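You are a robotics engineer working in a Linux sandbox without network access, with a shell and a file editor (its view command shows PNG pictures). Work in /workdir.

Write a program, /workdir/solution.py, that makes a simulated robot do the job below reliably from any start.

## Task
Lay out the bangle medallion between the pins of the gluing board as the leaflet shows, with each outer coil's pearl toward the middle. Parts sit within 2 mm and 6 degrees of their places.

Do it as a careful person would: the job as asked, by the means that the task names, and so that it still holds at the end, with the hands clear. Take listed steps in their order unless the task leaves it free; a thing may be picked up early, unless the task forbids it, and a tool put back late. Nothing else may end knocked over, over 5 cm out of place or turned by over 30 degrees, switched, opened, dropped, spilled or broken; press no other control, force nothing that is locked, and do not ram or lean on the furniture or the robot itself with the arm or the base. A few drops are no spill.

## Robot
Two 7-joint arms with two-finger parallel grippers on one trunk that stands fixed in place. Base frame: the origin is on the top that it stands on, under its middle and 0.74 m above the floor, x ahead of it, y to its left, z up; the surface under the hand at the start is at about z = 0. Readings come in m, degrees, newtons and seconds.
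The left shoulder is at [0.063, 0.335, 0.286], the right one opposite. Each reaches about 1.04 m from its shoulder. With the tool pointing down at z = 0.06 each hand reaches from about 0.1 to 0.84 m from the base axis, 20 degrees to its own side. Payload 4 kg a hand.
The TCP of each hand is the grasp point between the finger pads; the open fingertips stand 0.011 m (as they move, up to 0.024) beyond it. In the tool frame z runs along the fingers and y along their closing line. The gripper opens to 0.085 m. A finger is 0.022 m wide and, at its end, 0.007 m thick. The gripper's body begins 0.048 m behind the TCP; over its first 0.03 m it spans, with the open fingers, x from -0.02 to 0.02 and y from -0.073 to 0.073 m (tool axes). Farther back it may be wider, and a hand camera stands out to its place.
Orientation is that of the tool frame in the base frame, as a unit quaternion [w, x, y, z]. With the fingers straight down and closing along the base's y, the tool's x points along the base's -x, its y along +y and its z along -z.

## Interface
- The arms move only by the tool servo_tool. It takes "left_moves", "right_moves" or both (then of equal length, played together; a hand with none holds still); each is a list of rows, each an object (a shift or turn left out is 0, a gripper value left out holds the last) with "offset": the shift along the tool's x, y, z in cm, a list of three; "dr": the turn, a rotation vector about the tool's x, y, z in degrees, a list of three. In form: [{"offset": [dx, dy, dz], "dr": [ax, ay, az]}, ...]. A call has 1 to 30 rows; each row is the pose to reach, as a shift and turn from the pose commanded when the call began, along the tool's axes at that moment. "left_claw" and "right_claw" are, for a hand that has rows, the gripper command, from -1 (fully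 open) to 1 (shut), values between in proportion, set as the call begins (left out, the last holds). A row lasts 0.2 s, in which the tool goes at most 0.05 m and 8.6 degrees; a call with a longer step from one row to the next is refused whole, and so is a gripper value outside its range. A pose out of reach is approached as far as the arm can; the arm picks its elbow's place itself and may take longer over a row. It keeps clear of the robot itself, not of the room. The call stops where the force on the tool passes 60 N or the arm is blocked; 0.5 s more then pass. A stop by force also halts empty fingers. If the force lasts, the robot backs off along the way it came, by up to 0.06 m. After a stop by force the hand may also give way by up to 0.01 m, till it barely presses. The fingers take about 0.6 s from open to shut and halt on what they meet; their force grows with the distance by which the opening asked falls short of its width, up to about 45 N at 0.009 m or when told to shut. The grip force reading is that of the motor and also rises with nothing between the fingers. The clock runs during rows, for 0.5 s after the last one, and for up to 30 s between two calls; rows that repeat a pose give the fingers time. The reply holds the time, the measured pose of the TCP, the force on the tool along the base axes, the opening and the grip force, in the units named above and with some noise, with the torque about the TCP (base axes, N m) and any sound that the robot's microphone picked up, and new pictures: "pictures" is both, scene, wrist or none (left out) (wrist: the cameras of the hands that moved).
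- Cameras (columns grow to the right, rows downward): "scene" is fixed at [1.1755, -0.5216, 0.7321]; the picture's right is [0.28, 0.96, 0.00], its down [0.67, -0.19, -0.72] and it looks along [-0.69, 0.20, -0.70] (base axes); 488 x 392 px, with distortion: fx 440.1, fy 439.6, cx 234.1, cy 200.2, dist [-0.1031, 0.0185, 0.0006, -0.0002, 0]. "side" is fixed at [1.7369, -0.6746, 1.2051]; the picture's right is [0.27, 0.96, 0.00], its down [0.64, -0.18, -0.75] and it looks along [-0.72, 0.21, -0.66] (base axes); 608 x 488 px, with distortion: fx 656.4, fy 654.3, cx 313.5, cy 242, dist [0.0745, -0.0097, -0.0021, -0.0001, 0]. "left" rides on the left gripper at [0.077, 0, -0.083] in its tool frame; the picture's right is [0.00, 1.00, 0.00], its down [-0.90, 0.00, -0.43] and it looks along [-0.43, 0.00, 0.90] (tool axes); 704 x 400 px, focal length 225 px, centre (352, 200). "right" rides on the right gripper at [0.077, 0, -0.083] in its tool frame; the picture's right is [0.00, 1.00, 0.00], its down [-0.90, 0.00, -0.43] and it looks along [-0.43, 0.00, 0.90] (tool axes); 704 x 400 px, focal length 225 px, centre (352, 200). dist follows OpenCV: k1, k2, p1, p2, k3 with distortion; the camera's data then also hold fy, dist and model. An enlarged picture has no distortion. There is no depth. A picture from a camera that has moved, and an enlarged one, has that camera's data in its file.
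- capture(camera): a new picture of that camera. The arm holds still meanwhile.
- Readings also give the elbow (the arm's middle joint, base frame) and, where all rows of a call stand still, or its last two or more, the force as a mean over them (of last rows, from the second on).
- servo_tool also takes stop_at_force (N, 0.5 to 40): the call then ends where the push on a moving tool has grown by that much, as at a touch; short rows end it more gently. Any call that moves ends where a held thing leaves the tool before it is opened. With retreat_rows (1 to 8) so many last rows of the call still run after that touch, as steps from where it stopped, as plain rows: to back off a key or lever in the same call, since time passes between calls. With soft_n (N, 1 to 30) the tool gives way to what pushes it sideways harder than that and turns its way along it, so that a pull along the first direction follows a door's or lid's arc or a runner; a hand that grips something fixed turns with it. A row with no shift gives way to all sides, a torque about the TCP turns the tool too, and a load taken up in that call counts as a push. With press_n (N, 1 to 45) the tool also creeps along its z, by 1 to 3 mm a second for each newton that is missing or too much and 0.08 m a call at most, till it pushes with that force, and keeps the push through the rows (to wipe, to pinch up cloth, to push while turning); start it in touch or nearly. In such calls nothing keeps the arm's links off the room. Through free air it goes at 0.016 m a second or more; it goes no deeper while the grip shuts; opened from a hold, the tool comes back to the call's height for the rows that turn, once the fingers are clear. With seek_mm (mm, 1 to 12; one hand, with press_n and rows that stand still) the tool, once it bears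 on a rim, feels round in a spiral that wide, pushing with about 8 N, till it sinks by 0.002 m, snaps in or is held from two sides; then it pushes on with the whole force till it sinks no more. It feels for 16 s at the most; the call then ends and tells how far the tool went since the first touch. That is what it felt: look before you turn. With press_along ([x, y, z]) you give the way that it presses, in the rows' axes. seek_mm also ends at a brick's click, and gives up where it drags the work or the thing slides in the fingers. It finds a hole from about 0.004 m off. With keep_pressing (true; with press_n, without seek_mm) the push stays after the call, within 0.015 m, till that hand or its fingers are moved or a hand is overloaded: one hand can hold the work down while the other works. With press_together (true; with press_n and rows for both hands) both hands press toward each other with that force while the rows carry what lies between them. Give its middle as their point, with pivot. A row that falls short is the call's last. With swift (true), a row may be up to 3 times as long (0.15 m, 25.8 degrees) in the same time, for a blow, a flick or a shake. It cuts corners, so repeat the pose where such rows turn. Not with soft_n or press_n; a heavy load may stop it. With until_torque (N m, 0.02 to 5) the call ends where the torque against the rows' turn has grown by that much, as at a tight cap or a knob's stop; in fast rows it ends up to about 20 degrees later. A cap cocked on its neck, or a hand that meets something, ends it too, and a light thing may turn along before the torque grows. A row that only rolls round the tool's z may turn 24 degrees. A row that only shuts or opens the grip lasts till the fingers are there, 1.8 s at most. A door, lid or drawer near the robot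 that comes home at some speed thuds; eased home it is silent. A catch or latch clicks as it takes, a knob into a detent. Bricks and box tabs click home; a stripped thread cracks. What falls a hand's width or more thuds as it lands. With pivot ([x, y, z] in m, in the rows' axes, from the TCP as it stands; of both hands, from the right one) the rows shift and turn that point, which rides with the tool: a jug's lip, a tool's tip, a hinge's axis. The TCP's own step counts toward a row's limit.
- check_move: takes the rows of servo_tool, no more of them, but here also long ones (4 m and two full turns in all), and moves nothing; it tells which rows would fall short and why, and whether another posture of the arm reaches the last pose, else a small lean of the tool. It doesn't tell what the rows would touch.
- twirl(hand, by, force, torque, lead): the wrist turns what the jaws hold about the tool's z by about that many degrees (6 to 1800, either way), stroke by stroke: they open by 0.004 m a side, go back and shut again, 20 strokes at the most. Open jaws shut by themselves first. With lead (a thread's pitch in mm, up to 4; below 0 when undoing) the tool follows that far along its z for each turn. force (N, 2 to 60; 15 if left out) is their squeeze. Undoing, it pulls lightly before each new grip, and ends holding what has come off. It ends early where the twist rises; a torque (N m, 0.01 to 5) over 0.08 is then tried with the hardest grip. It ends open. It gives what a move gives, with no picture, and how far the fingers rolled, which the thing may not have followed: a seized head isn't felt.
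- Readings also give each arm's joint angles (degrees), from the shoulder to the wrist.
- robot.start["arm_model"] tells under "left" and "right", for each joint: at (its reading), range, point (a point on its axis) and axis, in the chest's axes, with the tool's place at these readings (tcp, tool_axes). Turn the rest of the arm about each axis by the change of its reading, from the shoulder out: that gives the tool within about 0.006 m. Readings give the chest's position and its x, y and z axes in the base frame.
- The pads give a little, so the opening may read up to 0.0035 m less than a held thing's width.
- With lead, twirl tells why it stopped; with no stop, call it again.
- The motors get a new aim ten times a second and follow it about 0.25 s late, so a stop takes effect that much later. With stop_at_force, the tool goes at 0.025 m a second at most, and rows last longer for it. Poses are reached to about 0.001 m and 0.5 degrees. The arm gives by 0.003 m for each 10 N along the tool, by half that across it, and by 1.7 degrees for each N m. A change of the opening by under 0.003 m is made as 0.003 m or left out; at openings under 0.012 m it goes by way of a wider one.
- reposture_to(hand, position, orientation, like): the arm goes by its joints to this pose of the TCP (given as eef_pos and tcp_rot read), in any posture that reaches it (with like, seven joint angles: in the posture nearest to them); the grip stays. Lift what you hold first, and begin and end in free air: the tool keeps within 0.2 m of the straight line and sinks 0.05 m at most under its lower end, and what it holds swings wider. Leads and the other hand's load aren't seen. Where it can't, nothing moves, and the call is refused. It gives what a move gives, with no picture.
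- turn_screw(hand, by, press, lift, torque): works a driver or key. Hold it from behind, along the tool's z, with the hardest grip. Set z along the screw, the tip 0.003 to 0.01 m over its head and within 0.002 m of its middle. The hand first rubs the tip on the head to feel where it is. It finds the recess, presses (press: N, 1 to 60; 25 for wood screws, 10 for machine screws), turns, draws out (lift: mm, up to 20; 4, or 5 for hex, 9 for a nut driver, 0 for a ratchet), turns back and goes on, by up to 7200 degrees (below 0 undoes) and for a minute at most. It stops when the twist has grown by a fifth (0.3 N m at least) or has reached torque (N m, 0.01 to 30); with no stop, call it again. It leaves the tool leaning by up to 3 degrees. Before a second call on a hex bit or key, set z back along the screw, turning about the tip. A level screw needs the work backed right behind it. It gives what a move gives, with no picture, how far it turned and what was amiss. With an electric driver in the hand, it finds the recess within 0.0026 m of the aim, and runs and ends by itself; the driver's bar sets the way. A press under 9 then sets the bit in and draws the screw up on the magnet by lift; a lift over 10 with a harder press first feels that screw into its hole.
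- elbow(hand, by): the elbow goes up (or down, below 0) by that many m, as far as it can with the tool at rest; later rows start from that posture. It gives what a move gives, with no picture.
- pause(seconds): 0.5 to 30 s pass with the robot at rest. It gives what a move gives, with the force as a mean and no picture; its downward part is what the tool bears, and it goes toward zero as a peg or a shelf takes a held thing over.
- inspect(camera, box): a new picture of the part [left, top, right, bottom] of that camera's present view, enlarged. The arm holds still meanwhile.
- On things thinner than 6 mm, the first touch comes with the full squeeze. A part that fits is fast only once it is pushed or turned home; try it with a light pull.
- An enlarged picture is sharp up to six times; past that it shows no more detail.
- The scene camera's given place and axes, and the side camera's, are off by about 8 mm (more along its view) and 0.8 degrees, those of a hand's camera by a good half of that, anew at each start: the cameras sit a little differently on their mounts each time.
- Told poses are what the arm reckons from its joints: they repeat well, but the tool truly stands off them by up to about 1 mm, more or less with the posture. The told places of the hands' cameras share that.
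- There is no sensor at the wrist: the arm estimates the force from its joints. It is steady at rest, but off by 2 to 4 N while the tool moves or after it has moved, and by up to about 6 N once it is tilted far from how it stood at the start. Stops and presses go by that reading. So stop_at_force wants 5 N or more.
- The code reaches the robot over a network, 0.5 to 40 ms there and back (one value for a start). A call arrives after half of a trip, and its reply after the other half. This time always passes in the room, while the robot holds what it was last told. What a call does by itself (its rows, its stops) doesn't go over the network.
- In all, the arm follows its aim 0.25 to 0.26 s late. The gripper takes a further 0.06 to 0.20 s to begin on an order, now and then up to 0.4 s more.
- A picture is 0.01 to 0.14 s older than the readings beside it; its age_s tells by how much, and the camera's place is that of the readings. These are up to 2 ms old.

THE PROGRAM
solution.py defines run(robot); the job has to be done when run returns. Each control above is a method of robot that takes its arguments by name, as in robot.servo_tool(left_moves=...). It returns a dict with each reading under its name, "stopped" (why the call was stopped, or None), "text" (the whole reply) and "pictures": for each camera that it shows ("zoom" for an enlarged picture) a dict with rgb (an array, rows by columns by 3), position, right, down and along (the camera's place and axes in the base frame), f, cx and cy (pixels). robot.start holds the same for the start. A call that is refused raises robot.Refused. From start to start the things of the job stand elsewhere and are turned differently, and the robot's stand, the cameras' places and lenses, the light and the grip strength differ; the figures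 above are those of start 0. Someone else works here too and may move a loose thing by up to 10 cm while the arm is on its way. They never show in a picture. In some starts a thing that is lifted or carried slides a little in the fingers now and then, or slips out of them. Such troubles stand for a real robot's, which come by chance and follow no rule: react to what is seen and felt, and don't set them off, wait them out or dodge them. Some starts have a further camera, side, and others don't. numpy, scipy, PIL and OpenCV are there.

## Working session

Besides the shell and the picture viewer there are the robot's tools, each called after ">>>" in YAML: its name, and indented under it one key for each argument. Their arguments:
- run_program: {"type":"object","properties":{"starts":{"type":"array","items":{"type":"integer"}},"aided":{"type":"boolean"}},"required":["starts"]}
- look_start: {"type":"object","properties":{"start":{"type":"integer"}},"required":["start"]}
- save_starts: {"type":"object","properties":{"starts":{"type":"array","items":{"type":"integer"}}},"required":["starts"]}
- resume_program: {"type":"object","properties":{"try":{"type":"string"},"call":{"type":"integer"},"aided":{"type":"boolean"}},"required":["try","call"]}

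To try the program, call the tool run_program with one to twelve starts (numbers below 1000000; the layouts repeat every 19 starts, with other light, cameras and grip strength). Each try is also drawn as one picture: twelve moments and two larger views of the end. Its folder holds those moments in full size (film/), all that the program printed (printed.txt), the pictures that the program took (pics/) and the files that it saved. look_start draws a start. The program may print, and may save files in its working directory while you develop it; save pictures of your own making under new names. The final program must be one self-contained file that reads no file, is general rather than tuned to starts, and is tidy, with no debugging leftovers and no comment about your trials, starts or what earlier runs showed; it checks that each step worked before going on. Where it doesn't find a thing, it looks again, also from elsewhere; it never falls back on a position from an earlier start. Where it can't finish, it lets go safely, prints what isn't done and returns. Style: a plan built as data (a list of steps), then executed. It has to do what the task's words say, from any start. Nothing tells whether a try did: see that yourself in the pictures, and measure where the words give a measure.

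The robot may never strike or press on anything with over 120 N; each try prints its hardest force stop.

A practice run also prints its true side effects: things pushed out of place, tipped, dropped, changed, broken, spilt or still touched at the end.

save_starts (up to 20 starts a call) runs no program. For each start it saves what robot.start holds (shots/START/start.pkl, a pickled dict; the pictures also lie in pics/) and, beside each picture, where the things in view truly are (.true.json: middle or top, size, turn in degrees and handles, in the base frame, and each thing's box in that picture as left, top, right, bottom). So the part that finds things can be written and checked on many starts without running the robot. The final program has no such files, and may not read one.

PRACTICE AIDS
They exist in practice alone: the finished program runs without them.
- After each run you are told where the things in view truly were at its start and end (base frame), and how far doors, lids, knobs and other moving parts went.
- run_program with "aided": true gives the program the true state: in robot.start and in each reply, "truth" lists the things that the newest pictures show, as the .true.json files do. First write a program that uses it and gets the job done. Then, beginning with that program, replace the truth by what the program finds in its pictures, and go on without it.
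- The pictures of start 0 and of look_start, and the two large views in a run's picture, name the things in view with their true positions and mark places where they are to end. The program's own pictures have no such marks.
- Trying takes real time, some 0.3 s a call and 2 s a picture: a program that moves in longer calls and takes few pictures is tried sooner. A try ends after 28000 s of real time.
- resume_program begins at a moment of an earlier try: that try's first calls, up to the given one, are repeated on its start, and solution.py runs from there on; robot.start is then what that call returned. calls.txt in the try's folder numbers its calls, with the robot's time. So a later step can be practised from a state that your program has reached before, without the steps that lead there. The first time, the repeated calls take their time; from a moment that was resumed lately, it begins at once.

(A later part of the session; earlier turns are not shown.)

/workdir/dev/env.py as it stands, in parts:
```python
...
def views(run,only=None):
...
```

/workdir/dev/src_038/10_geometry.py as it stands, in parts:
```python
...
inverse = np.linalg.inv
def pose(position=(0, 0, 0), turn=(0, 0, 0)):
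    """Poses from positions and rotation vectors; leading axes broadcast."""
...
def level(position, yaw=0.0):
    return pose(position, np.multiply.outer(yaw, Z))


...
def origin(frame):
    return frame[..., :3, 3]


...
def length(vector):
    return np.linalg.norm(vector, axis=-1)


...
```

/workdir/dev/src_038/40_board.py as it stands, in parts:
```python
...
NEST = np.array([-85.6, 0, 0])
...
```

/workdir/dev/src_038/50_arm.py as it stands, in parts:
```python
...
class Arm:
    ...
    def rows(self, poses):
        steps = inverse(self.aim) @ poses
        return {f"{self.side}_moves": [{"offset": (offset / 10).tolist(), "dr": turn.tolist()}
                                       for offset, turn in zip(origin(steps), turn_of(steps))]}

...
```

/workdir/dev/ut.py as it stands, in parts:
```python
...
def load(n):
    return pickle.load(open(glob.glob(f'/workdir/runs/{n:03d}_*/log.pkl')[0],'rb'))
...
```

>>> run_program:
  starts: [84,85,86,87,88,89,90,91,92,93,94,95]

```text
start 84: the program ran to its end; ended at 572 s after 550 calls; force stops 0; side effects: none; picture: runs/039_start84/film.png
truly, at the start (base frame, m): pink centre piece middle [0.268, 0.479, 0.006], turned -44.0 degrees; pearl coil middle [0.509, 0.628, 0.005], turned 32.0 degrees; pearl coil middle [0.631, 0.688, 0.005], turned -110.0 degrees; pearl coil middle [0.544, 0.562, 0.005], turned -41.0 degrees; pearl coil middle [0.58, 0.602, 0.005], turned 79.0 degrees; pearl coil middle [0.591, 0.526, 0.005], turned 164.0 degrees; pearl coil middle [0.674, 0.616, 0.005], turned 13.0 degrees; pearl coil middle [0.692, 0.46, 0.005], turned -135.0 degrees; pearl coil middle [0.662, 0.532, 0.005], turned 133.0 degrees; thin bangle middle [0.257, 0.343, 0.018], turned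 -137.0 degrees; thin bangle middle [0.324, 0.271, 0.018], turned -137.0 degrees; thin bangle middle [0.391, 0.2, 0.018], turned -137.0 degrees; loose pearl middle [0.415, 0.348, 0.017], turned -127.0 degrees; hanging ring middle [0.377, 0.608, 0.004], turned 164.0 degrees; tight pompom middle [0.46, 0.278, 0.017], turned 56.0 degrees; gluing board middle [0.487, 0.461, 0.016], turned -135.0 degrees
truly, at the end (base frame, m): pink centre piece middle [0.486, 0.461, 0.024], turned -58.0 degrees; pearl coil middle [0.486, 0.51, 0.023], turned 89.0 degrees; pearl coil middle [0.486, 0.412, 0.023], turned -92.0 degrees; pearl coil middle [0.535, 0.461, 0.023], turned 0.0 degrees; pearl coil middle [0.521, 0.495, 0.023], turned 47.0 degrees; pearl coil middle [0.521, 0.426, 0.023], turned -44.0 degrees; pearl coil middle [0.451, 0.426, 0.023], turned -134.0 degrees; pearl coil middle [0.437, 0.461, 0.023], turned 179.0 degrees; pearl coil middle [0.452, 0.496, 0.024], turned 134.0 degrees; thin bangle middle [0.485, 0.46, 0.024], turned -99.0 degrees; thin bangle middle [0.487, 0.461, 0.021], turned -106.0 degrees; thin bangle middle [0.487, 0.461, 0.027], turned -98.0 degrees; loose pearl middle [0.487, 0.461, 0.024], turned -112.0 degrees; hanging ring middle [0.549, 0.398, 0.022], turned 156.0 degrees; tight pompom middle [0.426, 0.521, 0.035], turned 97.0 degrees; gluing board middle [0.486, 0.461, 0.016], turned -135.0 degrees
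coil 1: the arm stopped short (stopped in row 5 (left hand): the held thing left the tool; the commanded pose is now the measured one).
bangle 2: it doesn't lie on its seat yet.
pompom: it doesn't lie on its seat yet.
The medallion is laid out.

start 85: the program ran to its end; ended at 614 s after 611 calls; force stops 0; side effects: none; picture: runs/039_start85/film.png
truly, at the start (base frame, m): pink centre piece middle [0.471, -0.237, 0.006], turned 37.0 degrees; pearl coil middle [0.711, -0.434, 0.005], turned -64.0 degrees; pearl coil middle [0.686, -0.504, 0.005], turned 141.0 degrees; pearl coil middle [0.619, -0.512, 0.005], turned -134.0 degrees; pearl coil middle [0.653, -0.556, 0.005], turned -34.0 degrees; pearl coil middle [0.565, -0.556, 0.005], turned 80.0 degrees; pearl coil middle [0.623, -0.604, 0.005], turned -85.0 degrees; pearl coil middle [0.488, -0.629, 0.005], turned 146.0 degrees; pearl coil middle [0.589, -0.697, 0.005], turned 4.0 degrees; thin bangle middle [0.391, -0.175, 0.018], turned 136.0 degrees; thin bangle middle [0.323, -0.246, 0.018], turned 136.0 degrees; thin bangle middle [0.255, -0.316, 0.018], turned 136.0 degrees; loose pearl middle [0.39, -0.29, 0.017], turned 123.0 degrees; hanging ring middle [0.179, -0.383, 0.004], turned -114.0 degrees; tight pompom middle [0.364, -0.393, 0.017], turned 126.0 degrees; medallion leaflet middle [0.278, -0.674, 0.133], turned 128.0 degrees
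truly, at the end (base frame, m): pink centre piece middle [0.497, -0.451, 0.024], turned 7.0 degrees; pearl coil middle [0.532, -0.416, 0.023], turned 44.0 degrees; pearl coil middle [0.546, -0.451, 0.023], turned 1.0 degrees; pearl coil middle [0.496, -0.5, 0.023], turned -91.0 degrees; pearl coil middle [0.531, -0.485, 0.023], turned -48.0 degrees; pearl coil middle [0.462, -0.486, 0.023], turned -135.0 degrees; pearl coil middle [0.462, -0.416, 0.023], turned 135.0 degrees; pearl coil middle [0.497, -0.402, 0.023], turned 90.0 degrees; pearl coil middle [0.447, -0.451, 0.023], turned -180.0 degrees; thin bangle middle [0.497, -0.451, 0.027], turned 90.0 degrees; thin bangle middle [0.497, -0.451, 0.021], turned 106.0 degrees; thin bangle middle [0.497, -0.45, 0.024], turned 100.0 degrees; loose pearl middle [0.497, -0.452, 0.024], turned 101.0 degrees; hanging ring middle [0.434, -0.515, 0.022], turned -101.0 degrees; tight pompom middle [0.557, -0.391, 0.035], turned 134.0 degrees; gluing board middle [0.497, -0.451, 0.016], turned 135.0 degrees
bangle 2: it doesn't lie on its seat yet.
The medallion is laid out.

start 86: the program ran to its end; ended at 629 s after 612 calls; force stops 0; side effects: none; picture: runs/039_start86/film.png
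truly, at the start (base frame, m): pink centre piece middle [0.558, -0.229, 0.006], turned -35.0 degrees; pearl coil middle [0.692, -0.42, 0.005], turned -40.0 degrees; pearl coil middle [0.729, -0.579, 0.005], turned -172.0 degrees; pearl coil middle [0.659, -0.467, 0.005], turned -168.0 degrees; pearl coil middle [0.623, -0.519, 0.005], turned -18.0 degrees; pearl coil middle [0.556, -0.554, 0.005], turned 67.0 degrees; pearl coil middle [0.609, -0.603, 0.005], turned -81.0 degrees; pearl coil middle [0.527, -0.612, 0.005], turned 138.0 degrees; pearl coil middle [0.563, -0.663, 0.005], turned -21.0 degrees; thin bangle middle [0.419, -0.197, 0.018], turned 136.0 degrees; thin bangle middle [0.351, -0.268, 0.018], turned 136.0 degrees; thin bangle middle [0.283, -0.338, 0.018], turned 136.0 degrees; loose pearl middle [0.45, -0.282, 0.017], turned 114.0 degrees; hanging ring middle [0.233, -0.26, 0.004], turned 72.0 degrees; tight pompom middle [0.332, -0.439, 0.017], turned 86.0 degrees; medallion leaflet middle [0.244, -0.645, 0.133], turned 121.0 degrees
truly, at the end (base frame, m): pink centre piece middle [0.496, -0.451, 0.024], turned -57.0 degrees; pearl coil middle [0.53, -0.416, 0.023], turned 46.0 degrees; pearl coil middle [0.448, -0.451, 0.024], turned 180.0 degrees; pearl coil middle [0.545, -0.452, 0.023], turned 0.0 degrees; pearl coil middle [0.531, -0.486, 0.023], turned -47.0 degrees; pearl coil middle [0.462, -0.486, 0.023], turned -134.0 degrees; pearl coil middle [0.497, -0.402, 0.023], turned 93.0 degrees; pearl coil middle [0.496, -0.5, 0.023], turned -91.0 degrees; pearl coil middle [0.462, -0.416, 0.023], turned 135.0 degrees; thin bangle middle [0.497, -0.451, 0.027], turned 100.0 degrees; thin bangle middle [0.497, -0.451, 0.021], turned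 105.0 degrees; thin bangle middle [0.496, -0.451, 0.024], turned 128.0 degrees; loose pearl middle [0.497, -0.452, 0.024], turned 91.0 degrees; hanging ring middle [0.433, -0.513, 0.022], turned 65.0 degrees; tight pompom middle [0.556, -0.391, 0.035], turned 100.0 degrees; gluing board middle [0.497, -0.451, 0.016], turned 135.0 degrees
coil 6: it doesn't lie on its seat yet.
bangle 1: it doesn't lie on its seat yet.
hanging ring: it isn't to be seen in the fingers.
hanging ring: it doesn't lie on its seat yet.
pompom: it doesn't lie on its seat yet.
The medallion is laid out.

start 87: the program ran to its end; ended at 548 s after 541 calls; force stops 0; side effects: none; picture: runs/039_start87/film.png
truly, at the start (base frame, m): pink centre piece middle [0.527, -0.203, 0.006], turned 21.0 degrees; pearl coil middle [0.656, -0.368, 0.005], turned -49.0 degrees; pearl coil middle [0.73, -0.576, 0.005], turned 153.0 degrees; pearl coil middle [0.61, -0.499, 0.005], turned -151.0 degrees; pearl coil middle [0.667, -0.471, 0.005], turned -59.0 degrees; pearl coil middle [0.559, -0.562, 0.005], turned 82.0 degrees; pearl coil middle [0.635, -0.589, 0.005], turned -71.0 degrees; pearl coil middle [0.522, -0.622, 0.005], turned 154.0 degrees; pearl coil middle [0.56, -0.666, 0.005], turned 21.0 degrees; thin bangle middle [0.395, -0.19, 0.018], turned 138.0 degrees; thin bangle middle [0.33, -0.263, 0.018], turned 138.0 degrees; thin bangle middle [0.264, -0.336, 0.018], turned 138.0 degrees; loose pearl middle [0.405, -0.292, 0.017], turned 162.0 degrees; hanging ring middle [0.368, -0.369, 0.004], turned 143.0 degrees; tight pompom middle [0.326, -0.426, 0.017], turned -29.0 degrees; medallion leaflet middle [0.307, -0.685, 0.133], turned 149.0 degrees
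truly, at the end (base frame, m): pink centre piece middle [0.496, -0.451, 0.024], turned -9.0 degrees; pearl coil middle [0.545, -0.451, 0.023], turned 0.0 degrees; pearl coil middle [0.448, -0.451, 0.023], turned 179.0 degrees; pearl coil middle [0.495, -0.5, 0.023], turned -91.0 degrees; pearl coil middle [0.53, -0.485, 0.023], turned -48.0 degrees; pearl coil middle [0.462, -0.486, 0.023], turned -136.0 degrees; pearl coil middle [0.53, -0.416, 0.023], turned 44.0 degrees; pearl coil middle [0.497, -0.401, 0.023], turned 89.0 degrees; pearl coil middle [0.462, -0.416, 0.023], turned 134.0 degrees; thin bangle middle [0.497, -0.449, 0.028], turned 100.0 degrees; thin bangle middle [0.497, -0.451, 0.021], turned 109.0 degrees; thin bangle middle [0.496, -0.452, 0.024], turned 108.0 degrees; loose pearl middle [0.497, -0.451, 0.024], turned 135.0 degrees; hanging ring middle [0.433, -0.514, 0.022], turned 166.0 degrees; tight pompom middle [0.557, -0.39, 0.035], turned -13.0 degrees; gluing board middle [0.497, -0.451, 0.016], turned 135.0 degrees
bangle 2: it doesn't lie on its seat yet.
pearl: it doesn't lie on its seat yet.
The medallion is laid out.

start 88: the program ran to its end; ended at 548 s after 557 calls; force stops 0; side effects: none; picture: runs/039_start88/film.png
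truly, at the start (base frame, m): pink centre piece middle [0.517, -0.244, 0.006], turned 138.0 degrees; pearl coil middle [0.686, -0.434, 0.005], turned -24.0 degrees; pearl coil middle [0.731, -0.476, 0.005], turned 153.0 degrees; pearl coil middle [0.605, -0.515, 0.005], turned -144.0 degrees; pearl coil middle [0.699, -0.522, 0.005], turned 1.0 degrees; pearl coil middle [0.559, -0.551, 0.005], turned 72.0 degrees; pearl coil middle [0.615, -0.609, 0.005], turned -106.0 degrees; pearl coil middle [0.45, -0.641, 0.005], turned 172.0 degrees; pearl coil middle [0.561, -0.703, 0.005], turned 141.0 degrees; thin bangle middle [0.395, -0.183, 0.018], turned 132.0 degrees; thin bangle middle [0.323, -0.249, 0.018], turned 132.0 degrees; thin bangle middle [0.25, -0.315, 0.018], turned 132.0 degrees; loose pearl middle [0.46, -0.31, 0.017], turned 111.0 degrees; hanging ring middle [0.384, -0.328, 0.004], turned 38.0 degrees; tight pompom middle [0.335, -0.531, 0.017], turned 115.0 degrees; gluing board middle [0.497, -0.451, 0.016], turned 135.0 degrees
truly, at the end (base frame, m): pink centre piece middle [0.496, -0.451, 0.024], turned 116.0 degrees; pearl coil middle [0.545, -0.451, 0.023], turned 0.0 degrees; pearl coil middle [0.462, -0.416, 0.023], turned 134.0 degrees; pearl coil middle [0.497, -0.5, 0.023], turned -90.0 degrees; pearl coil middle [0.531, -0.417, 0.023], turned 44.0 degrees; pearl coil middle [0.462, -0.485, 0.023], turned -134.0 degrees; pearl coil middle [0.531, -0.485, 0.023], turned -41.0 degrees; pearl coil middle [0.497, -0.401, 0.023], turned 89.0 degrees; pearl coil middle [0.447, -0.451, 0.023], turned 178.0 degrees; thin bangle middle [0.497, -0.452, 0.028], turned 95.0 degrees; thin bangle middle [0.497, -0.449, 0.021], turned 102.0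 degrees; thin bangle middle [0.497, -0.45, 0.024], turned 119.0 degrees; loose pearl middle [0.497, -0.452, 0.024], turned 96.0 degrees; hanging ring middle [0.434, -0.514, 0.022], turned 7.0 degrees; tight pompom middle [0.557, -0.39, 0.035], turned 142.0 degrees; gluing board middle [0.497, -0.451, 0.016], turned 135.0 degrees
bangle 1: it doesn't lie on its seat yet.
bangle 2: it doesn't lie on its seat yet.
The medallion is laid out.

start 89: the program ran to its end; ended at 548 s after 542 calls; force stops 0; side effects: none; picture: runs/039_start89/film.png
truly, at the start (base frame, m): pink centre piece middle [0.438, -0.264, 0.006], turned -53.0 degrees; pearl coil middle [0.701, -0.418, 0.005], turned -41.0 degrees; pearl coil middle [0.757, -0.529, 0.005], turned 163.0 degrees; pearl coil middle [0.67, -0.485, 0.005], turned -152.0 degrees; pearl coil middle [0.626, -0.516, 0.005], turned -37.0 degrees; pearl coil middle [0.562, -0.559, 0.005], turned 61.0 degrees; pearl coil middle [0.67, -0.581, 0.005], turned -88.0 degrees; pearl coil middle [0.614, -0.618, 0.005], turned 123.0 degrees; pearl coil middle [0.525, -0.664, 0.005], turned 21.0 degrees; thin bangle middle [0.375, -0.196, 0.018], turned 133.0 degrees; thin bangle middle [0.303, -0.263, 0.018], turned 133.0 degrees; thin bangle middle [0.232, -0.33, 0.018], turned 133.0 degrees; loose pearl middle [0.387, -0.344, 0.017], turned 141.0 degrees; hanging ring middle [0.611, -0.302, 0.004], turned 98.0 degrees; tight pompom middle [0.268, -0.422, 0.017], turned 110.0 degrees; medallion leaflet middle [0.22, -0.64, 0.133], turned 131.0 degrees
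truly, at the end (base frame, m): pink centre piece middle [0.497, -0.451, 0.024], turned -75.0 degrees; pearl coil middle [0.546, -0.451, 0.023], turned 2.0 degrees; pearl coil middle [0.448, -0.451, 0.023], turned -180.0 degrees; pearl coil middle [0.531, -0.486, 0.023], turned -43.0 degrees; pearl coil middle [0.496, -0.5, 0.023], turned -89.0 degrees; pearl coil middle [0.462, -0.486, 0.023], turned -137.0 degrees; pearl coil middle [0.531, -0.416, 0.023], turned 45.0 degrees; pearl coil middle [0.497, -0.402, 0.023], turned 89.0 degrees; pearl coil middle [0.462, -0.416, 0.023], turned 134.0 degrees; thin bangle middle [0.497, -0.452, 0.024], turned 96.0 degrees; thin bangle middle [0.497, -0.45, 0.021], turned 100.0 degrees; thin bangle middle [0.497, -0.452, 0.027], turned 97.0 degrees; loose pearl middle [0.496, -0.451, 0.024], turned 126.0 degrees; hanging ring middle [0.433, -0.514, 0.022], turned 69.0 degrees; tight pompom middle [0.557, -0.39, 0.035], turned 126.0 degrees; gluing board middle [0.497, -0.451, 0.016], turned 135.0 degrees
bangle 3: it doesn't lie on its seat yet.
The medallion is laid out.

start 90: the program ran to its end; ended at 619 s after 633 calls; force stops 0; side effects: none; picture: runs/039_start90/film.png
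truly, at the start (base frame, m): pink centre piece middle [0.478, -0.255, 0.006], turned -59.0 degrees; pearl coil middle [0.705, -0.438, 0.005], turned -35.0 degrees; pearl coil middle [0.685, -0.622, 0.005], turned -158.0 degrees; pearl coil middle [0.619, -0.527, 0.005], turned -145.0 degrees; pearl coil middle [0.705, -0.516, 0.005], turned -29.0 degrees; pearl coil middle [0.565, -0.551, 0.005], turned 79.0 degrees; pearl coil middle [0.637, -0.585, 0.005], turned -84.0 degrees; pearl coil middle [0.488, -0.649, 0.005], turned 121.0 degrees; pearl coil middle [0.418, -0.624, 0.005], turned 21.0 degrees; thin bangle middle [0.342, -0.232, 0.018], turned 139.0 degrees; thin bangle middle [0.277, -0.306, 0.018], turned 139.0 degrees; thin bangle middle [0.213, -0.38, 0.018], turned 139.0 degrees; loose pearl middle [0.445, -0.339, 0.017], turned 135.0 degrees; hanging ring middle [0.37, -0.362, 0.004], turned 43.0 degrees; tight pompom middle [0.325, -0.53, 0.017], turned 144.0 degrees; gluing board middle [0.497, -0.451, 0.016], turned 135.0 degrees
truly, at the end (base frame, m): pink centre piece middle [0.497, -0.451, 0.024], turned -82.0 degrees; pearl coil middle [0.546, -0.452, 0.023], turned 1.0 degrees; pearl coil middle [0.447, -0.451, 0.023], turned 180.0 degrees; pearl coil middle [0.496, -0.5, 0.023], turned -90.0 degrees; pearl coil middle [0.531, -0.416, 0.023], turned 46.0 degrees; pearl coil middle [0.461, -0.486, 0.023], turned -137.0 degrees; pearl coil middle [0.532, -0.486, 0.023], turned -42.0 degrees; pearl coil middle [0.462, -0.416, 0.023], turned 137.0 degrees; pearl coil middle [0.496, -0.402, 0.023], turned 91.0 degrees; thin bangle middle [0.497, -0.451, 0.024], turned 100.0 degrees; thin bangle middle [0.498, -0.45, 0.021], turned 123.0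 degrees; thin bangle middle [0.497, -0.451, 0.027], turned 131.0 degrees; loose pearl middle [0.497, -0.451, 0.024], turned 120.0 degrees; hanging ring middle [0.434, -0.513, 0.022], turned 21.0 degrees; tight pompom middle [0.558, -0.39, 0.035], turned 175.0 degrees; gluing board middle [0.497, -0.451, 0.016], turned 135.0 degrees
coil 3: it doesn't lie on its seat yet.
coil 4: it doesn't lie on its seat yet.
coil 5: it doesn't lie on its seat yet.
bangle 2: it doesn't lie on its seat yet.
bangle 3: it doesn't lie on its seat yet.
pompom: it doesn't lie on its seat yet.
The medallion is laid out.

start 91: the program ran to its end; ended at 600 s after 622 calls; force stops 0; side effects: none; picture: runs/039_start91/film.png
truly, at the start (base frame, m): pink centre piece middle [0.473, -0.239, 0.006], turned 173.0 degrees; pearl coil middle [0.662, -0.47, 0.005], turned -61.0 degrees; pearl coil middle [0.741, -0.489, 0.005], turned -166.0 degrees; pearl coil middle [0.626, -0.512, 0.005], turned -122.0 degrees; pearl coil middle [0.718, -0.549, 0.005], turned 6.0 degrees; pearl coil middle [0.575, -0.548, 0.005], turned 84.0 degrees; pearl coil middle [0.647, -0.595, 0.005], turned -110.0 degrees; pearl coil middle [0.526, -0.593, 0.005], turned 118.0 degrees; pearl coil middle [0.589, -0.689, 0.005], turned 28.0 degrees; thin bangle middle [0.373, -0.186, 0.018], turned 138.0 degrees; thin bangle middle [0.307, -0.259, 0.018], turned 138.0 degrees; thin bangle middle [0.241, -0.331, 0.018], turned 138.0 degrees; loose pearl middle [0.417, -0.342, 0.017], turned 131.0 degrees; hanging ring middle [0.31, -0.396, 0.004], turned 135.0 degrees; tight pompom middle [0.219, -0.45, 0.017], turned -161.0 degrees; gluing board middle [0.497, -0.451, 0.016], turned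 135.0 degrees
truly, at the end (base frame, m): pink centre piece middle [0.496, -0.45, 0.024], turned 143.0 degrees; pearl coil middle [0.545, -0.451, 0.023], turned 1.0 degrees; pearl coil middle [0.462, -0.416, 0.023], turned 133.0 degrees; pearl coil middle [0.532, -0.485, 0.023], turned -44.0 degrees; pearl coil middle [0.496, -0.402, 0.024], turned 88.0 degrees; pearl coil middle [0.497, -0.5, 0.023], turned -88.0 degrees; pearl coil middle [0.531, -0.416, 0.023], turned 46.0 degrees; pearl coil middle [0.462, -0.485, 0.023], turned -135.0 degrees; pearl coil middle [0.447, -0.451, 0.023], turned -180.0 degrees; thin bangle middle [0.496, -0.451, 0.027], turned 103.0 degrees; thin bangle middle [0.497, -0.451, 0.021], turned 116.0 degrees; thin bangle middle [0.496, -0.451, 0.024], turned 115.0 degrees; loose pearl middle [0.497, -0.452, 0.024], turned 116.0 degrees; hanging ring middle [0.434, -0.514, 0.022], turned 128.0 degrees; tight pompom middle [0.556, -0.388, 0.036], turned -74.0 degrees; gluing board middle [0.497, -0.451, 0.016], turned 135.0 degrees
coil 3: it doesn't lie on its seat yet.
bangle 2: it doesn't lie on its seat yet.
pompom: the arm stopped short (stopped in row 5 (right hand): the held thing left the tool; the commanded pose is now the measured one).
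pompom: it doesn't lie on its seat yet.
The medallion is laid out.

start 92: the program ran to its end; ended at 594 s after 603 calls; force stops 0; side effects: none; picture: runs/039_start92/film.png
truly, at the start (base frame, m): pink centre piece middle [0.507, -0.239, 0.006], turned 144.0 degrees; pearl coil middle [0.7, -0.413, 0.005], turned -72.0 degrees; pearl coil middle [0.74, -0.483, 0.005], turned 176.0 degrees; pearl coil middle [0.63, -0.503, 0.005], turned -142.0 degrees; pearl coil middle [0.685, -0.55, 0.005], turned -27.0 degrees; pearl coil middle [0.584, -0.557, 0.005], turned 48.0 degrees; pearl coil middle [0.636, -0.604, 0.005], turned -100.0 degrees; pearl coil middle [0.497, -0.633, 0.005], turned 159.0 degrees; pearl coil middle [0.56, -0.615, 0.005], turned 21.0 degrees; thin bangle middle [0.385, -0.196, 0.018], turned 131.0 degrees; thin bangle middle [0.311, -0.261, 0.018], turned 131.0 degrees; thin bangle middle [0.238, -0.326, 0.018], turned 131.0 degrees; loose pearl middle [0.375, -0.298, 0.017], turned 136.0 degrees; hanging ring middle [0.401, -0.358, 0.004], turned -160.0 degrees; tight pompom middle [0.422, -0.267, 0.017], turned 41.0 degrees; gluing board middle [0.497, -0.451, 0.016], turned 135.0 degrees
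truly, at the end (base frame, m): pink centre piece middle [0.497, -0.451, 0.024], turned 123.0 degrees; pearl coil middle [0.546, -0.452, 0.023], turned 4.0 degrees; pearl coil middle [0.447, -0.451, 0.023], turned 178.0 degrees; pearl coil middle [0.532, -0.486, 0.023], turned -45.0 degrees; pearl coil middle [0.531, -0.416, 0.023], turned 44.0 degrees; pearl coil middle [0.461, -0.485, 0.023], turned -136.0 degrees; pearl coil middle [0.461, -0.416, 0.023], turned 134.0 degrees; pearl coil middle [0.497, -0.402, 0.023], turned 89.0 degrees; pearl coil middle [0.497, -0.5, 0.023], turned -88.0 degrees; thin bangle middle [0.496, -0.45, 0.024], turned 95.0 degrees; thin bangle middle [0.496, -0.45, 0.021], turned 102.0 degrees; thin bangle middle [0.495, -0.45, 0.027], turned 117.0 degrees; loose pearl middle [0.497, -0.451, 0.024], turned 113.0 degrees; hanging ring middle [0.434, -0.514, 0.022], turned 178.0 degrees; tight pompom middle [0.556, -0.389, 0.035], turned 28.0 degrees; gluing board middle [0.497, -0.451, 0.016], turned 135.0 degrees
coil 3: it doesn't lie on its seat yet.
coil 3: it doesn't lie on its seat yet.
bangle 1: it doesn't lie on its seat yet.
bangle 2: it doesn't lie on its seat yet.
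The medallion is laid out.

start 93: the program ran to its end; ended at 584 s after 581 calls; force stops 0; side effects: none; picture: runs/039_start93/film.png
truly, at the start (base frame, m): pink centre piece middle [0.574, -0.249, 0.006], turned -141.0 degrees; pearl coil middle [0.695, -0.412, 0.005], turned -20.0 degrees; pearl coil middle [0.748, -0.526, 0.005], turned 145.0 degrees; pearl coil middle [0.621, -0.532, 0.005], turned -139.0 degrees; pearl coil middle [0.687, -0.514, 0.005], turned -20.0 degrees; pearl coil middle [0.561, -0.56, 0.005], turned 70.0 degrees; pearl coil middle [0.506, -0.665, 0.005], turned -101.0 degrees; pearl coil middle [0.525, -0.597, 0.005], turned 147.0 degrees; pearl coil middle [0.647, -0.58, 0.005], turned 46.0 degrees; thin bangle middle [0.417, -0.195, 0.018], turned 134.0 degrees; thin bangle middle [0.346, -0.263, 0.018], turned 134.0 degrees; thin bangle middle [0.275, -0.33, 0.018], turned 134.0 degrees; loose pearl middle [0.445, -0.253, 0.017], turned 44.0 degrees; hanging ring middle [0.332, -0.167, 0.004], turned -59.0 degrees; tight pompom middle [0.313, -0.427, 0.017], turned 123.0 degrees; medallion leaflet middle [0.34, -0.743, 0.133], turned 128.0 degrees
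truly, at the end (base frame, m): pink centre piece middle [0.496, -0.452, 0.024], turned -162.0 degrees; pearl coil middle [0.531, -0.417, 0.023], turned 44.0 degrees; pearl coil middle [0.447, -0.45, 0.023], turned -179.0 degrees; pearl coil middle [0.53, -0.486, 0.023], turned -43.0 degrees; pearl coil middle [0.545, -0.451, 0.023], turned 2.0 degrees; pearl coil middle [0.462, -0.486, 0.023], turned -136.0 degrees; pearl coil middle [0.461, -0.417, 0.023], turned 135.0 degrees; pearl coil middle [0.496, -0.501, 0.023], turned -90.0 degrees; pearl coil middle [0.495, -0.402, 0.023], turned 91.0 degrees; thin bangle middle [0.496, -0.451, 0.027], turned 97.0 degrees; thin bangle middle [0.496, -0.451, 0.021], turned 103.0 degrees; thin bangle middle [0.497, -0.451, 0.024], turned 141.0 degrees; loose pearl middle [0.497, -0.452, 0.024], turned 21.0 degrees; hanging ring middle [0.434, -0.515, 0.022], turned -118.0 degrees; tight pompom middle [0.557, -0.391, 0.035], turned 154.0 degrees; gluing board middle [0.496, -0.451, 0.016], turned 135.0 degrees
coil 6: it doesn't lie on its seat yet.
bangle 2: it doesn't lie on its seat yet.
The medallion is laid out.

start 94: the program ran to its end; ended at 555 s after 535 calls; force stops 0; side effects: none; picture: runs/039_start94/film.png
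truly, at the start (base frame, m): pink centre piece middle [0.306, 0.448, 0.006], turned -119.0 degrees; pearl coil middle [0.404, 0.621, 0.005], turned 23.0 degrees; pearl coil middle [0.532, 0.678, 0.005], turned -133.0 degrees; pearl coil middle [0.536, 0.587, 0.005], turned -40.0 degrees; pearl coil middle [0.601, 0.669, 0.005], turned 47.0 degrees; pearl coil middle [0.501, 0.627, 0.005], turned -165.0 degrees; pearl coil middle [0.6, 0.557, 0.005], turned -16.0 degrees; pearl coil middle [0.668, 0.484, 0.005], turned -135.0 degrees; pearl coil middle [0.672, 0.566, 0.005], turned 97.0 degrees; thin bangle middle [0.237, 0.339, 0.018], turned -134.0 degrees; thin bangle middle [0.307, 0.271, 0.018], turned -134.0 degrees; thin bangle middle [0.377, 0.202, 0.018], turned -134.0 degrees; loose pearl middle [0.323, 0.351, 0.017], turned -162.0 degrees; hanging ring middle [0.39, 0.379, 0.004], turned -51.0 degrees; tight pompom middle [0.461, 0.247, 0.017], turned -20.0 degrees; gluing board middle [0.487, 0.461, 0.016], turned -135.0 degrees
truly, at the end (base frame, m): pink centre piece middle [0.486, 0.461, 0.024], turned -127.0 degrees; pearl coil middle [0.487, 0.51, 0.023], turned 87.0 degrees; pearl coil middle [0.452, 0.496, 0.023], turned 134.0 degrees; pearl coil middle [0.536, 0.461, 0.023], turned 3.0 degrees; pearl coil middle [0.486, 0.412, 0.023], turned -89.0 degrees; pearl coil middle [0.522, 0.495, 0.023], turned 45.0 degrees; pearl coil middle [0.521, 0.426, 0.023], turned -44.0 degrees; pearl coil middle [0.437, 0.461, 0.023], turned 179.0 degrees; pearl coil middle [0.452, 0.427, 0.023], turned -136.0 degrees; thin bangle middle [0.487, 0.461, 0.024], turned -112.0 degrees; thin bangle middle [0.487, 0.462, 0.021], turned -103.0 degrees; thin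 bangle middle [0.486, 0.462, 0.027], turned -98.0 degrees; loose pearl middle [0.488, 0.46, 0.024], turned -147.0 degrees; hanging ring middle [0.55, 0.399, 0.022], turned -29.0 degrees; tight pompom middle [0.426, 0.521, 0.035], turned 17.0 degrees; gluing board middle [0.487, 0.461, 0.016], turned -135.0 degrees
bangle 1: it doesn't lie on its seat yet.
The medallion is laid out.

start 95: the program ran to its end; ended at 660 s after 614 calls; force stops 0; side effects: none; picture: runs/039_start95/film.png
truly, at the start (base frame, m): pink centre piece middle [0.549, -0.249, 0.006], turned -138.0 degrees; pearl coil middle [0.688, -0.446, 0.005], turned -61.0 degrees; pearl coil middle [0.734, -0.522, 0.005], turned 164.0 degrees; pearl coil middle [0.627, -0.505, 0.005], turned -112.0 degrees; pearl coil middle [0.675, -0.569, 0.005], turned -42.0 degrees; pearl coil middle [0.57, -0.546, 0.005], turned 76.0 degrees; pearl coil middle [0.6, -0.595, 0.005], turned -76.0 degrees; pearl coil middle [0.532, -0.61, 0.005], turned 139.0 degrees; pearl coil middle [0.667, -0.643, 0.005], turned 58.0 degrees; thin bangle middle [0.416, -0.162, 0.018], turned 138.0 degrees; thin bangle middle [0.35, -0.234, 0.018], turned 138.0 degrees; thin bangle middle [0.284, -0.306, 0.018], turned 138.0 degrees; hanging ring middle [0.372, -0.367, 0.004], turned 129.0 degrees; tight pompom middle [0.156, -0.417, 0.017], turned -93.0 degrees; medallion leaflet middle [0.32, -0.633, 0.133], turned 134.0 degrees; gluing board middle [0.496, -0.451, 0.016], turned 135.0 degrees
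truly, at the end (base frame, m): pink centre piece middle [0.496, -0.451, 0.024], turned -160.0 degrees; pearl coil middle [0.545, -0.451, 0.023], turned -2.0 degrees; pearl coil middle [0.462, -0.417, 0.024], turned 131.0 degrees; pearl coil middle [0.531, -0.486, 0.023], turned -45.0 degrees; pearl coil middle [0.496, -0.403, 0.024], turned 91.0 degrees; pearl coil middle [0.461, -0.486, 0.023], turned -136.0 degrees; pearl coil middle [0.531, -0.417, 0.023], turned 44.0 degrees; pearl coil middle [0.496, -0.5, 0.023], turned -89.0 degrees; pearl coil middle [0.447, -0.451, 0.023], turned 180.0 degrees; thin bangle middle [0.496, -0.452, 0.027], turned 93.0 degrees; thin bangle middle [0.496, -0.451, 0.024], turned 101.0 degrees; thin bangle middle [0.496, -0.451, 0.021], turned 101.0 degrees; loose pearl middle [0.497, -0.452, 0.024], turned 147.0 degrees; hanging ring middle [0.434, -0.514, 0.022], turned 106.0 degrees; tight pompom middle [0.558, -0.39, 0.035], turned -110.0 degrees; gluing board middle [0.496, -0.451, 0.016], turned 135.0 degrees
coil 1: it is no longer where it was.
coil 2: the arm stopped short (stopped in row 6 (right hand): the held thing left the tool; the commanded pose is now the measured one).
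coil 7: the arm stopped short (stopped in row 7 (right hand): the held thing left the tool; the commanded pose is now the measured one).
bangle 3: it doesn't lie on its seat yet.
The medallion is laid out.
```

```bash
cd /workdir/dev; cat > t80.py <<'EOF'
from env import *
runs=sorted(r.split('/')[-2] for r in glob.glob('/workdir/runs/*/views.pkl'))
first=True
for run in runs:
    if int(run[:3]) not in (21,29,30,34,36): continue
    E=pickle.load(open(f'/workdir/runs/{run}/views.pkl','rb')); rows=[]
    for e in E:
        if e['tag']!='measure': continue
        f=[f for f in e['fits'] if f['kind']=='pompom' and f['frame'] is not None]; t=[t for t in e['truth'] if t['name']=='tight pompom']
        if not f or not t: continue
        if first: print(t[0]); first=False
        b=[x for e2 in E for x in e2['truth'] if x['name']=='gluing board'][-1]; c=1000*np.array(b['centre'])
        c=min(([496.5,-450.9,0],[531.6,-486.4,0],[522,425.6,0],[486.6,461,0]),key=lambda p:length(p-c))
        B=level(c,-135 if c[1]<0 else -45); T=origin(inverse(B@pose(NEST))@pose(1000*np.array(t[0]['centre'])))
        m=origin(inverse(e['board']@pose(NEST))@f[0]['frame'])
        rows.append('m%s T%s yaw %d tilt %s'%(m[:2].round(1),T.round(1),t[0]['yaw'],t[0]['tilt']))
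    print(run,' | '.join(rows))
EOF
python3 t80.py; ls ../runs/039_start91/pics/*.png | sed 's/.*\///' | sort -n | tail -62 | tr '\n' ' '
```

```text
021_start0 
021_start17 
021_start20 
021_start22 
021_start3 
021_start5 
021_start6 
021_start9 
{'name': 'tight pompom', 'centre': [0.559, -0.391, 0.035], 'size': [0.04, 0.038, 0.034], 'yaw': -31.0, 'tilt': 0, 'foot_top_z': [0.018, 0.052]}
029_start0 m[-2.1  2.3] T[-0.9  1.8 35. ] yaw -31 tilt 0 | m[-0.9  2.1] T[-0.9  1.8 35. ] yaw -31 tilt 0 | m[-1.2  0.5] T[ 0.5  0.4 35. ] yaw -29 tilt 0 | m[0.7 0.2] T[ 0.5  0.4 35. ] yaw -29 tilt 0
029_start22 m[-0.2 -0. ] T[ 0.5  0.4 35. ] yaw -180 tilt 0 | m[ 0.9 -0. ] T[ 0.5  0.4 35. ] yaw -180 tilt 0
029_start41 m[-0.2  0.2] T[ 0.5  0.4 35. ] yaw 180 tilt 0 | m[0.2 0.4] T[ 0.5  0.4 35. ] yaw 180 tilt 0
029_start43 m[ 0.4 -0.8] T[-0.2 -0.4 35. ] yaw -44 tilt 0 | m[-0.1 -0.5] T[-0.2 -0.4 35. ] yaw -44 tilt 0
029_start46 m[-0.1  1.8] T[-0.4  1.7 35. ] yaw 96 tilt 0 | m[-0.1  1.3] T[-0.4  1.7 35. ] yaw 96 tilt 0
029_start48 m[-0.6  0.1] T[-0.2 -0.3 35. ] yaw 102 tilt 0 | m[0. 0.] T[-0.2 -0.3 35. ] yaw 102 tilt 0
029_start52 
029_start56 m[0.1 0.7] T[-1.1  1.  35. ] yaw 79 tilt 0 | m[0.1 0.8] T[-1.1  1.  35. ] yaw 79 tilt 0
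030_start39 m[-0.2 -0.5] T[-0.2 -0.3 35. ] yaw -78 tilt 0 | m[ 0.6 -0.8] T[-0.2 -0.3 35. ] yaw -78 tilt 0
030_start40 m[0. 0.] T[ 0.5  0.4 35. ] yaw -172 tilt 0 | m[0.6 0.2] T[ 0.5  0.4 35. ] yaw -172 tilt 0
030_start42 m[-0.9  0.2] T[-0.2 -0.3 35. ] yaw 105 tilt 0 | m[-0.3  0.3] T[-0.2 -0.3 35. ] yaw 105 tilt 0
030_start44 m[-0.2  1. ] T[-0.5  0.7 35. ] yaw 122 tilt 0 | m[0.1 0.8] T[-0.5  0.7 35. ] yaw 122 tilt 0 | m[0.3 0.6] T[-0.5  0.7 35. ] yaw 122 tilt 0
030_start45 m[-0.7  0.2] T[-0.9  0.4 35. ] yaw -14 tilt 0 | m[ 0.3 -0.1] T[-0.9  0.4 35. ] yaw -14 tilt 0
030_start47 m[-0.5  0.1] T[-0.2 -0.3 35. ] yaw 135 tilt 0 | m[0.2 0. ] T[-0.2 -0.3 35. ] yaw 135 tilt 0
030_start49 m[-2.3  1.3] T[-1.7  1.1 35. ] yaw -12 tilt 0 | m[-0.6  1.4] T[-1.7  1.1 35. ] yaw -12 tilt 0 | m[-0.4  1.4] T[-1.7  1.1 35. ] yaw -12 tilt 0
030_start50 m[-1.6 -0.6] T[-0.9 -1.  35. ] yaw 148 tilt 0 | m[-0.6 -0.7] T[-0.9 -1.  35. ] yaw 148 tilt 0
030_start51 m[-0.5  0.8] T[ 0.5  0.4 35. ] yaw 134 tilt 0 | m[-0.   0.5] T[ 0.5  0.4 35. ] yaw 134 tilt 0
030_start52 m[-1.6  0. ] T[ 0.5  0.4 35. ] yaw 174 tilt 0 | m[-0.1 -0.2] T[ 0.5  0.4 35. ] yaw 174 tilt 0
030_start53 m[ 0.2 -0.2] T[ 0.5 -1.  35. ] yaw -114 tilt 0 | m[ 0.7 -0.4] T[ 0.5 -1.  35. ] yaw -114 tilt 0
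030_start54 m[0.3 0.1] T[ 0.5  0.4 35. ] yaw 27 tilt 0 | m[1.1 0.2] T[ 0.5  0.4 35. ] yaw 27 tilt 0
034_start0 m[0.  0.2] T[ 1.2  1.1 35. ] yaw -44 tilt 0 | m[-0.   0.2] T[ 1.2  1.1 35. ] yaw -44 tilt 0
034_start2 m[-0.9 -0.7] T[-0.2 -0.3 35. ] yaw -170 tilt 0 | m[-0.6 -0.4] T[-0.2 -0.3 35. ] yaw -170 tilt 0
034_start47 m[-0.3 -0.1] T[-0.2 -0.3 35. ] yaw 134 tilt 0 | m[-0.2 -0.2] T[-0.2 -0.3 35. ] yaw 134 tilt 0
034_start52 m[-0.9  1.5] T[-0.2  1.1 35. ] yaw 173 tilt 0 | m[-0.9  1.4] T[-0.2  1.1 35. ] yaw 173 tilt 0 | m[ 0.4 -0.2] T[ 1.2 -0.3 35. ] yaw 174 tilt 0 | m[ 0.3 -0.4] T[ 1.2 -0.3 35. ] yaw 174 tilt 0
034_start61 m[0.8 0.9] T[ 1.2  1.1 35. ] yaw 88 tilt 0 | m[1.3 1.2] T[ 1.2  1.1 35. ] yaw 88 tilt 0
034_start62 m[-0.2 -0.2] T[-0.9  0.3 35. ] yaw -43 tilt 0 | m[-0.3 -0.3] T[-0.9  0.3 35. ] yaw -43 tilt 0 | m[-0.3  0.1] T[-0.9  0.3 35. ] yaw -43 tilt 0
034_start63 m[-1.   0.5] T[-0.5  0.7 35. ] yaw 137 tilt 0 | m[-0.6  0.6] T[-0.5  0.7 35. ] yaw 137 tilt 0
034_start65 m[-0.1  0.6] T[-0.4  0.3 35. ] yaw 94 tilt 0 | m[-0.4  0.3] T[-0.4  0.3 35. ] yaw 94 tilt 0
036_start76 m[ 0.4 -0.2] T[-0.2 -0.3 35. ] yaw -42 tilt 0 | m[ 0.8 -0. ] T[-0.2 -0.3 35. ] yaw -42 tilt 0
036_start79 m[ 0.7 -2. ] T[ 0.5 -1.  35. ] yaw 174 tilt 0 | m[ 0.4 -1.4] T[ 0.5 -1.  35. ] yaw 174 tilt 0 | m[-1.9 -0.2] T[-0.2 -0.3 35. ] yaw 174 tilt 0 | m[-1.  -0.5] T[-0.2 -0.3 35. ] yaw 174 tilt 0 | m[-1.1 -0.6] T[-0.2 -0.3 35. ] yaw 174 tilt 0
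036_start81 m[ 0.6 -1.5] T[ 0.5 -1.1 35. ] yaw -52 tilt 0 | m[ 0.6 -1.5] T[ 0.5 -1.1 35. ] yaw -52 tilt 0 | m[0.5 0.6] T[ 0.5  0.3 35. ] yaw -52 tilt 0 | m[0.2 0. ] T[ 0.5  0.3 35. ] yaw -52 tilt 0
036_start82 m[-0.4 -1.4] T[-0.5 -2.1 35. ] yaw 153 tilt 0 | m[-0.3 -1.3] T[-0.5 -2.1 35. ] yaw 153 tilt 0 | m[-0.1 -0.6] T[ 0.2 -1.4 35. ] yaw 154 tilt 0 | m[ 0.3 -1.4] T[ 0.2 -1.4 35. ] yaw 154 tilt 0
564_zoom.png 565_zoom.png 566_zoom.png 568_zoom.png 570_zoom.png 571_zoom.png 574_zoom.png 575_zoom.png 577_zoom.png 578_zoom.png 579_zoom.png 581_zoom.png 582_zoom.png 583_zoom.png 586_zoom.png 592_zoom.png 593_zoom.png 602_zoom.png 605_zoom.png 606_zoom.png 608_zoom.png 609_zoom.png 610_zoom.png 612_zoom.png 614_zoom.png 615_zoom.png 616_zoom.png 618_zoom.png 619_zoom.png 620_zoom.png 622_zoom.png 623_zoom.png 624_zoom.png 626_zoom.png 627_zoom.png 628_zoom.png 630_zoom.png 631_zoom.png 632_zoom.png 634_zoom.png 635_zoom.png 636_zoom.png 638_zoom.png 639_zoom.png 640_zoom.png 642_zoom.png 643_zoom.png 644_zoom.png 647_zoom.png 649_zoom.png 650_zoom.png 653_zoom.png 654_zoom.png 656_zoom.png 657_zoom.png 658_zoom.png 660_zoom.png 661_zoom.png 662_zoom.png 664_zoom.png 665_zoom.png 666_zoom.png 
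```

```bash
cd /workdir; ls; ls runs | tail -15; cmp solution.py dev/final_v3.py && echo same; wc -l src/*.py
```

```text
__pycache__
dev
pics
runs
shots
solution.py
src
start0
036_start82
037_start82
038_start82
039_start84
039_start85
039_start86
039_start87
039_start88
039_start89
039_start90
039_start91
039_start92
039_start93
039_start94
039_start95
same
   19 src/00_head.py
   79 src/10_geometry.py
   96 src/20_view.py
   91 src/30_fit.py
   85 src/40_board.py
  204 src/45_parts.py
  187 src/50_arm.py
  113 src/60_ground.py
   39 src/70_plan.py
  623 src/80_job.py
 1536 total
```

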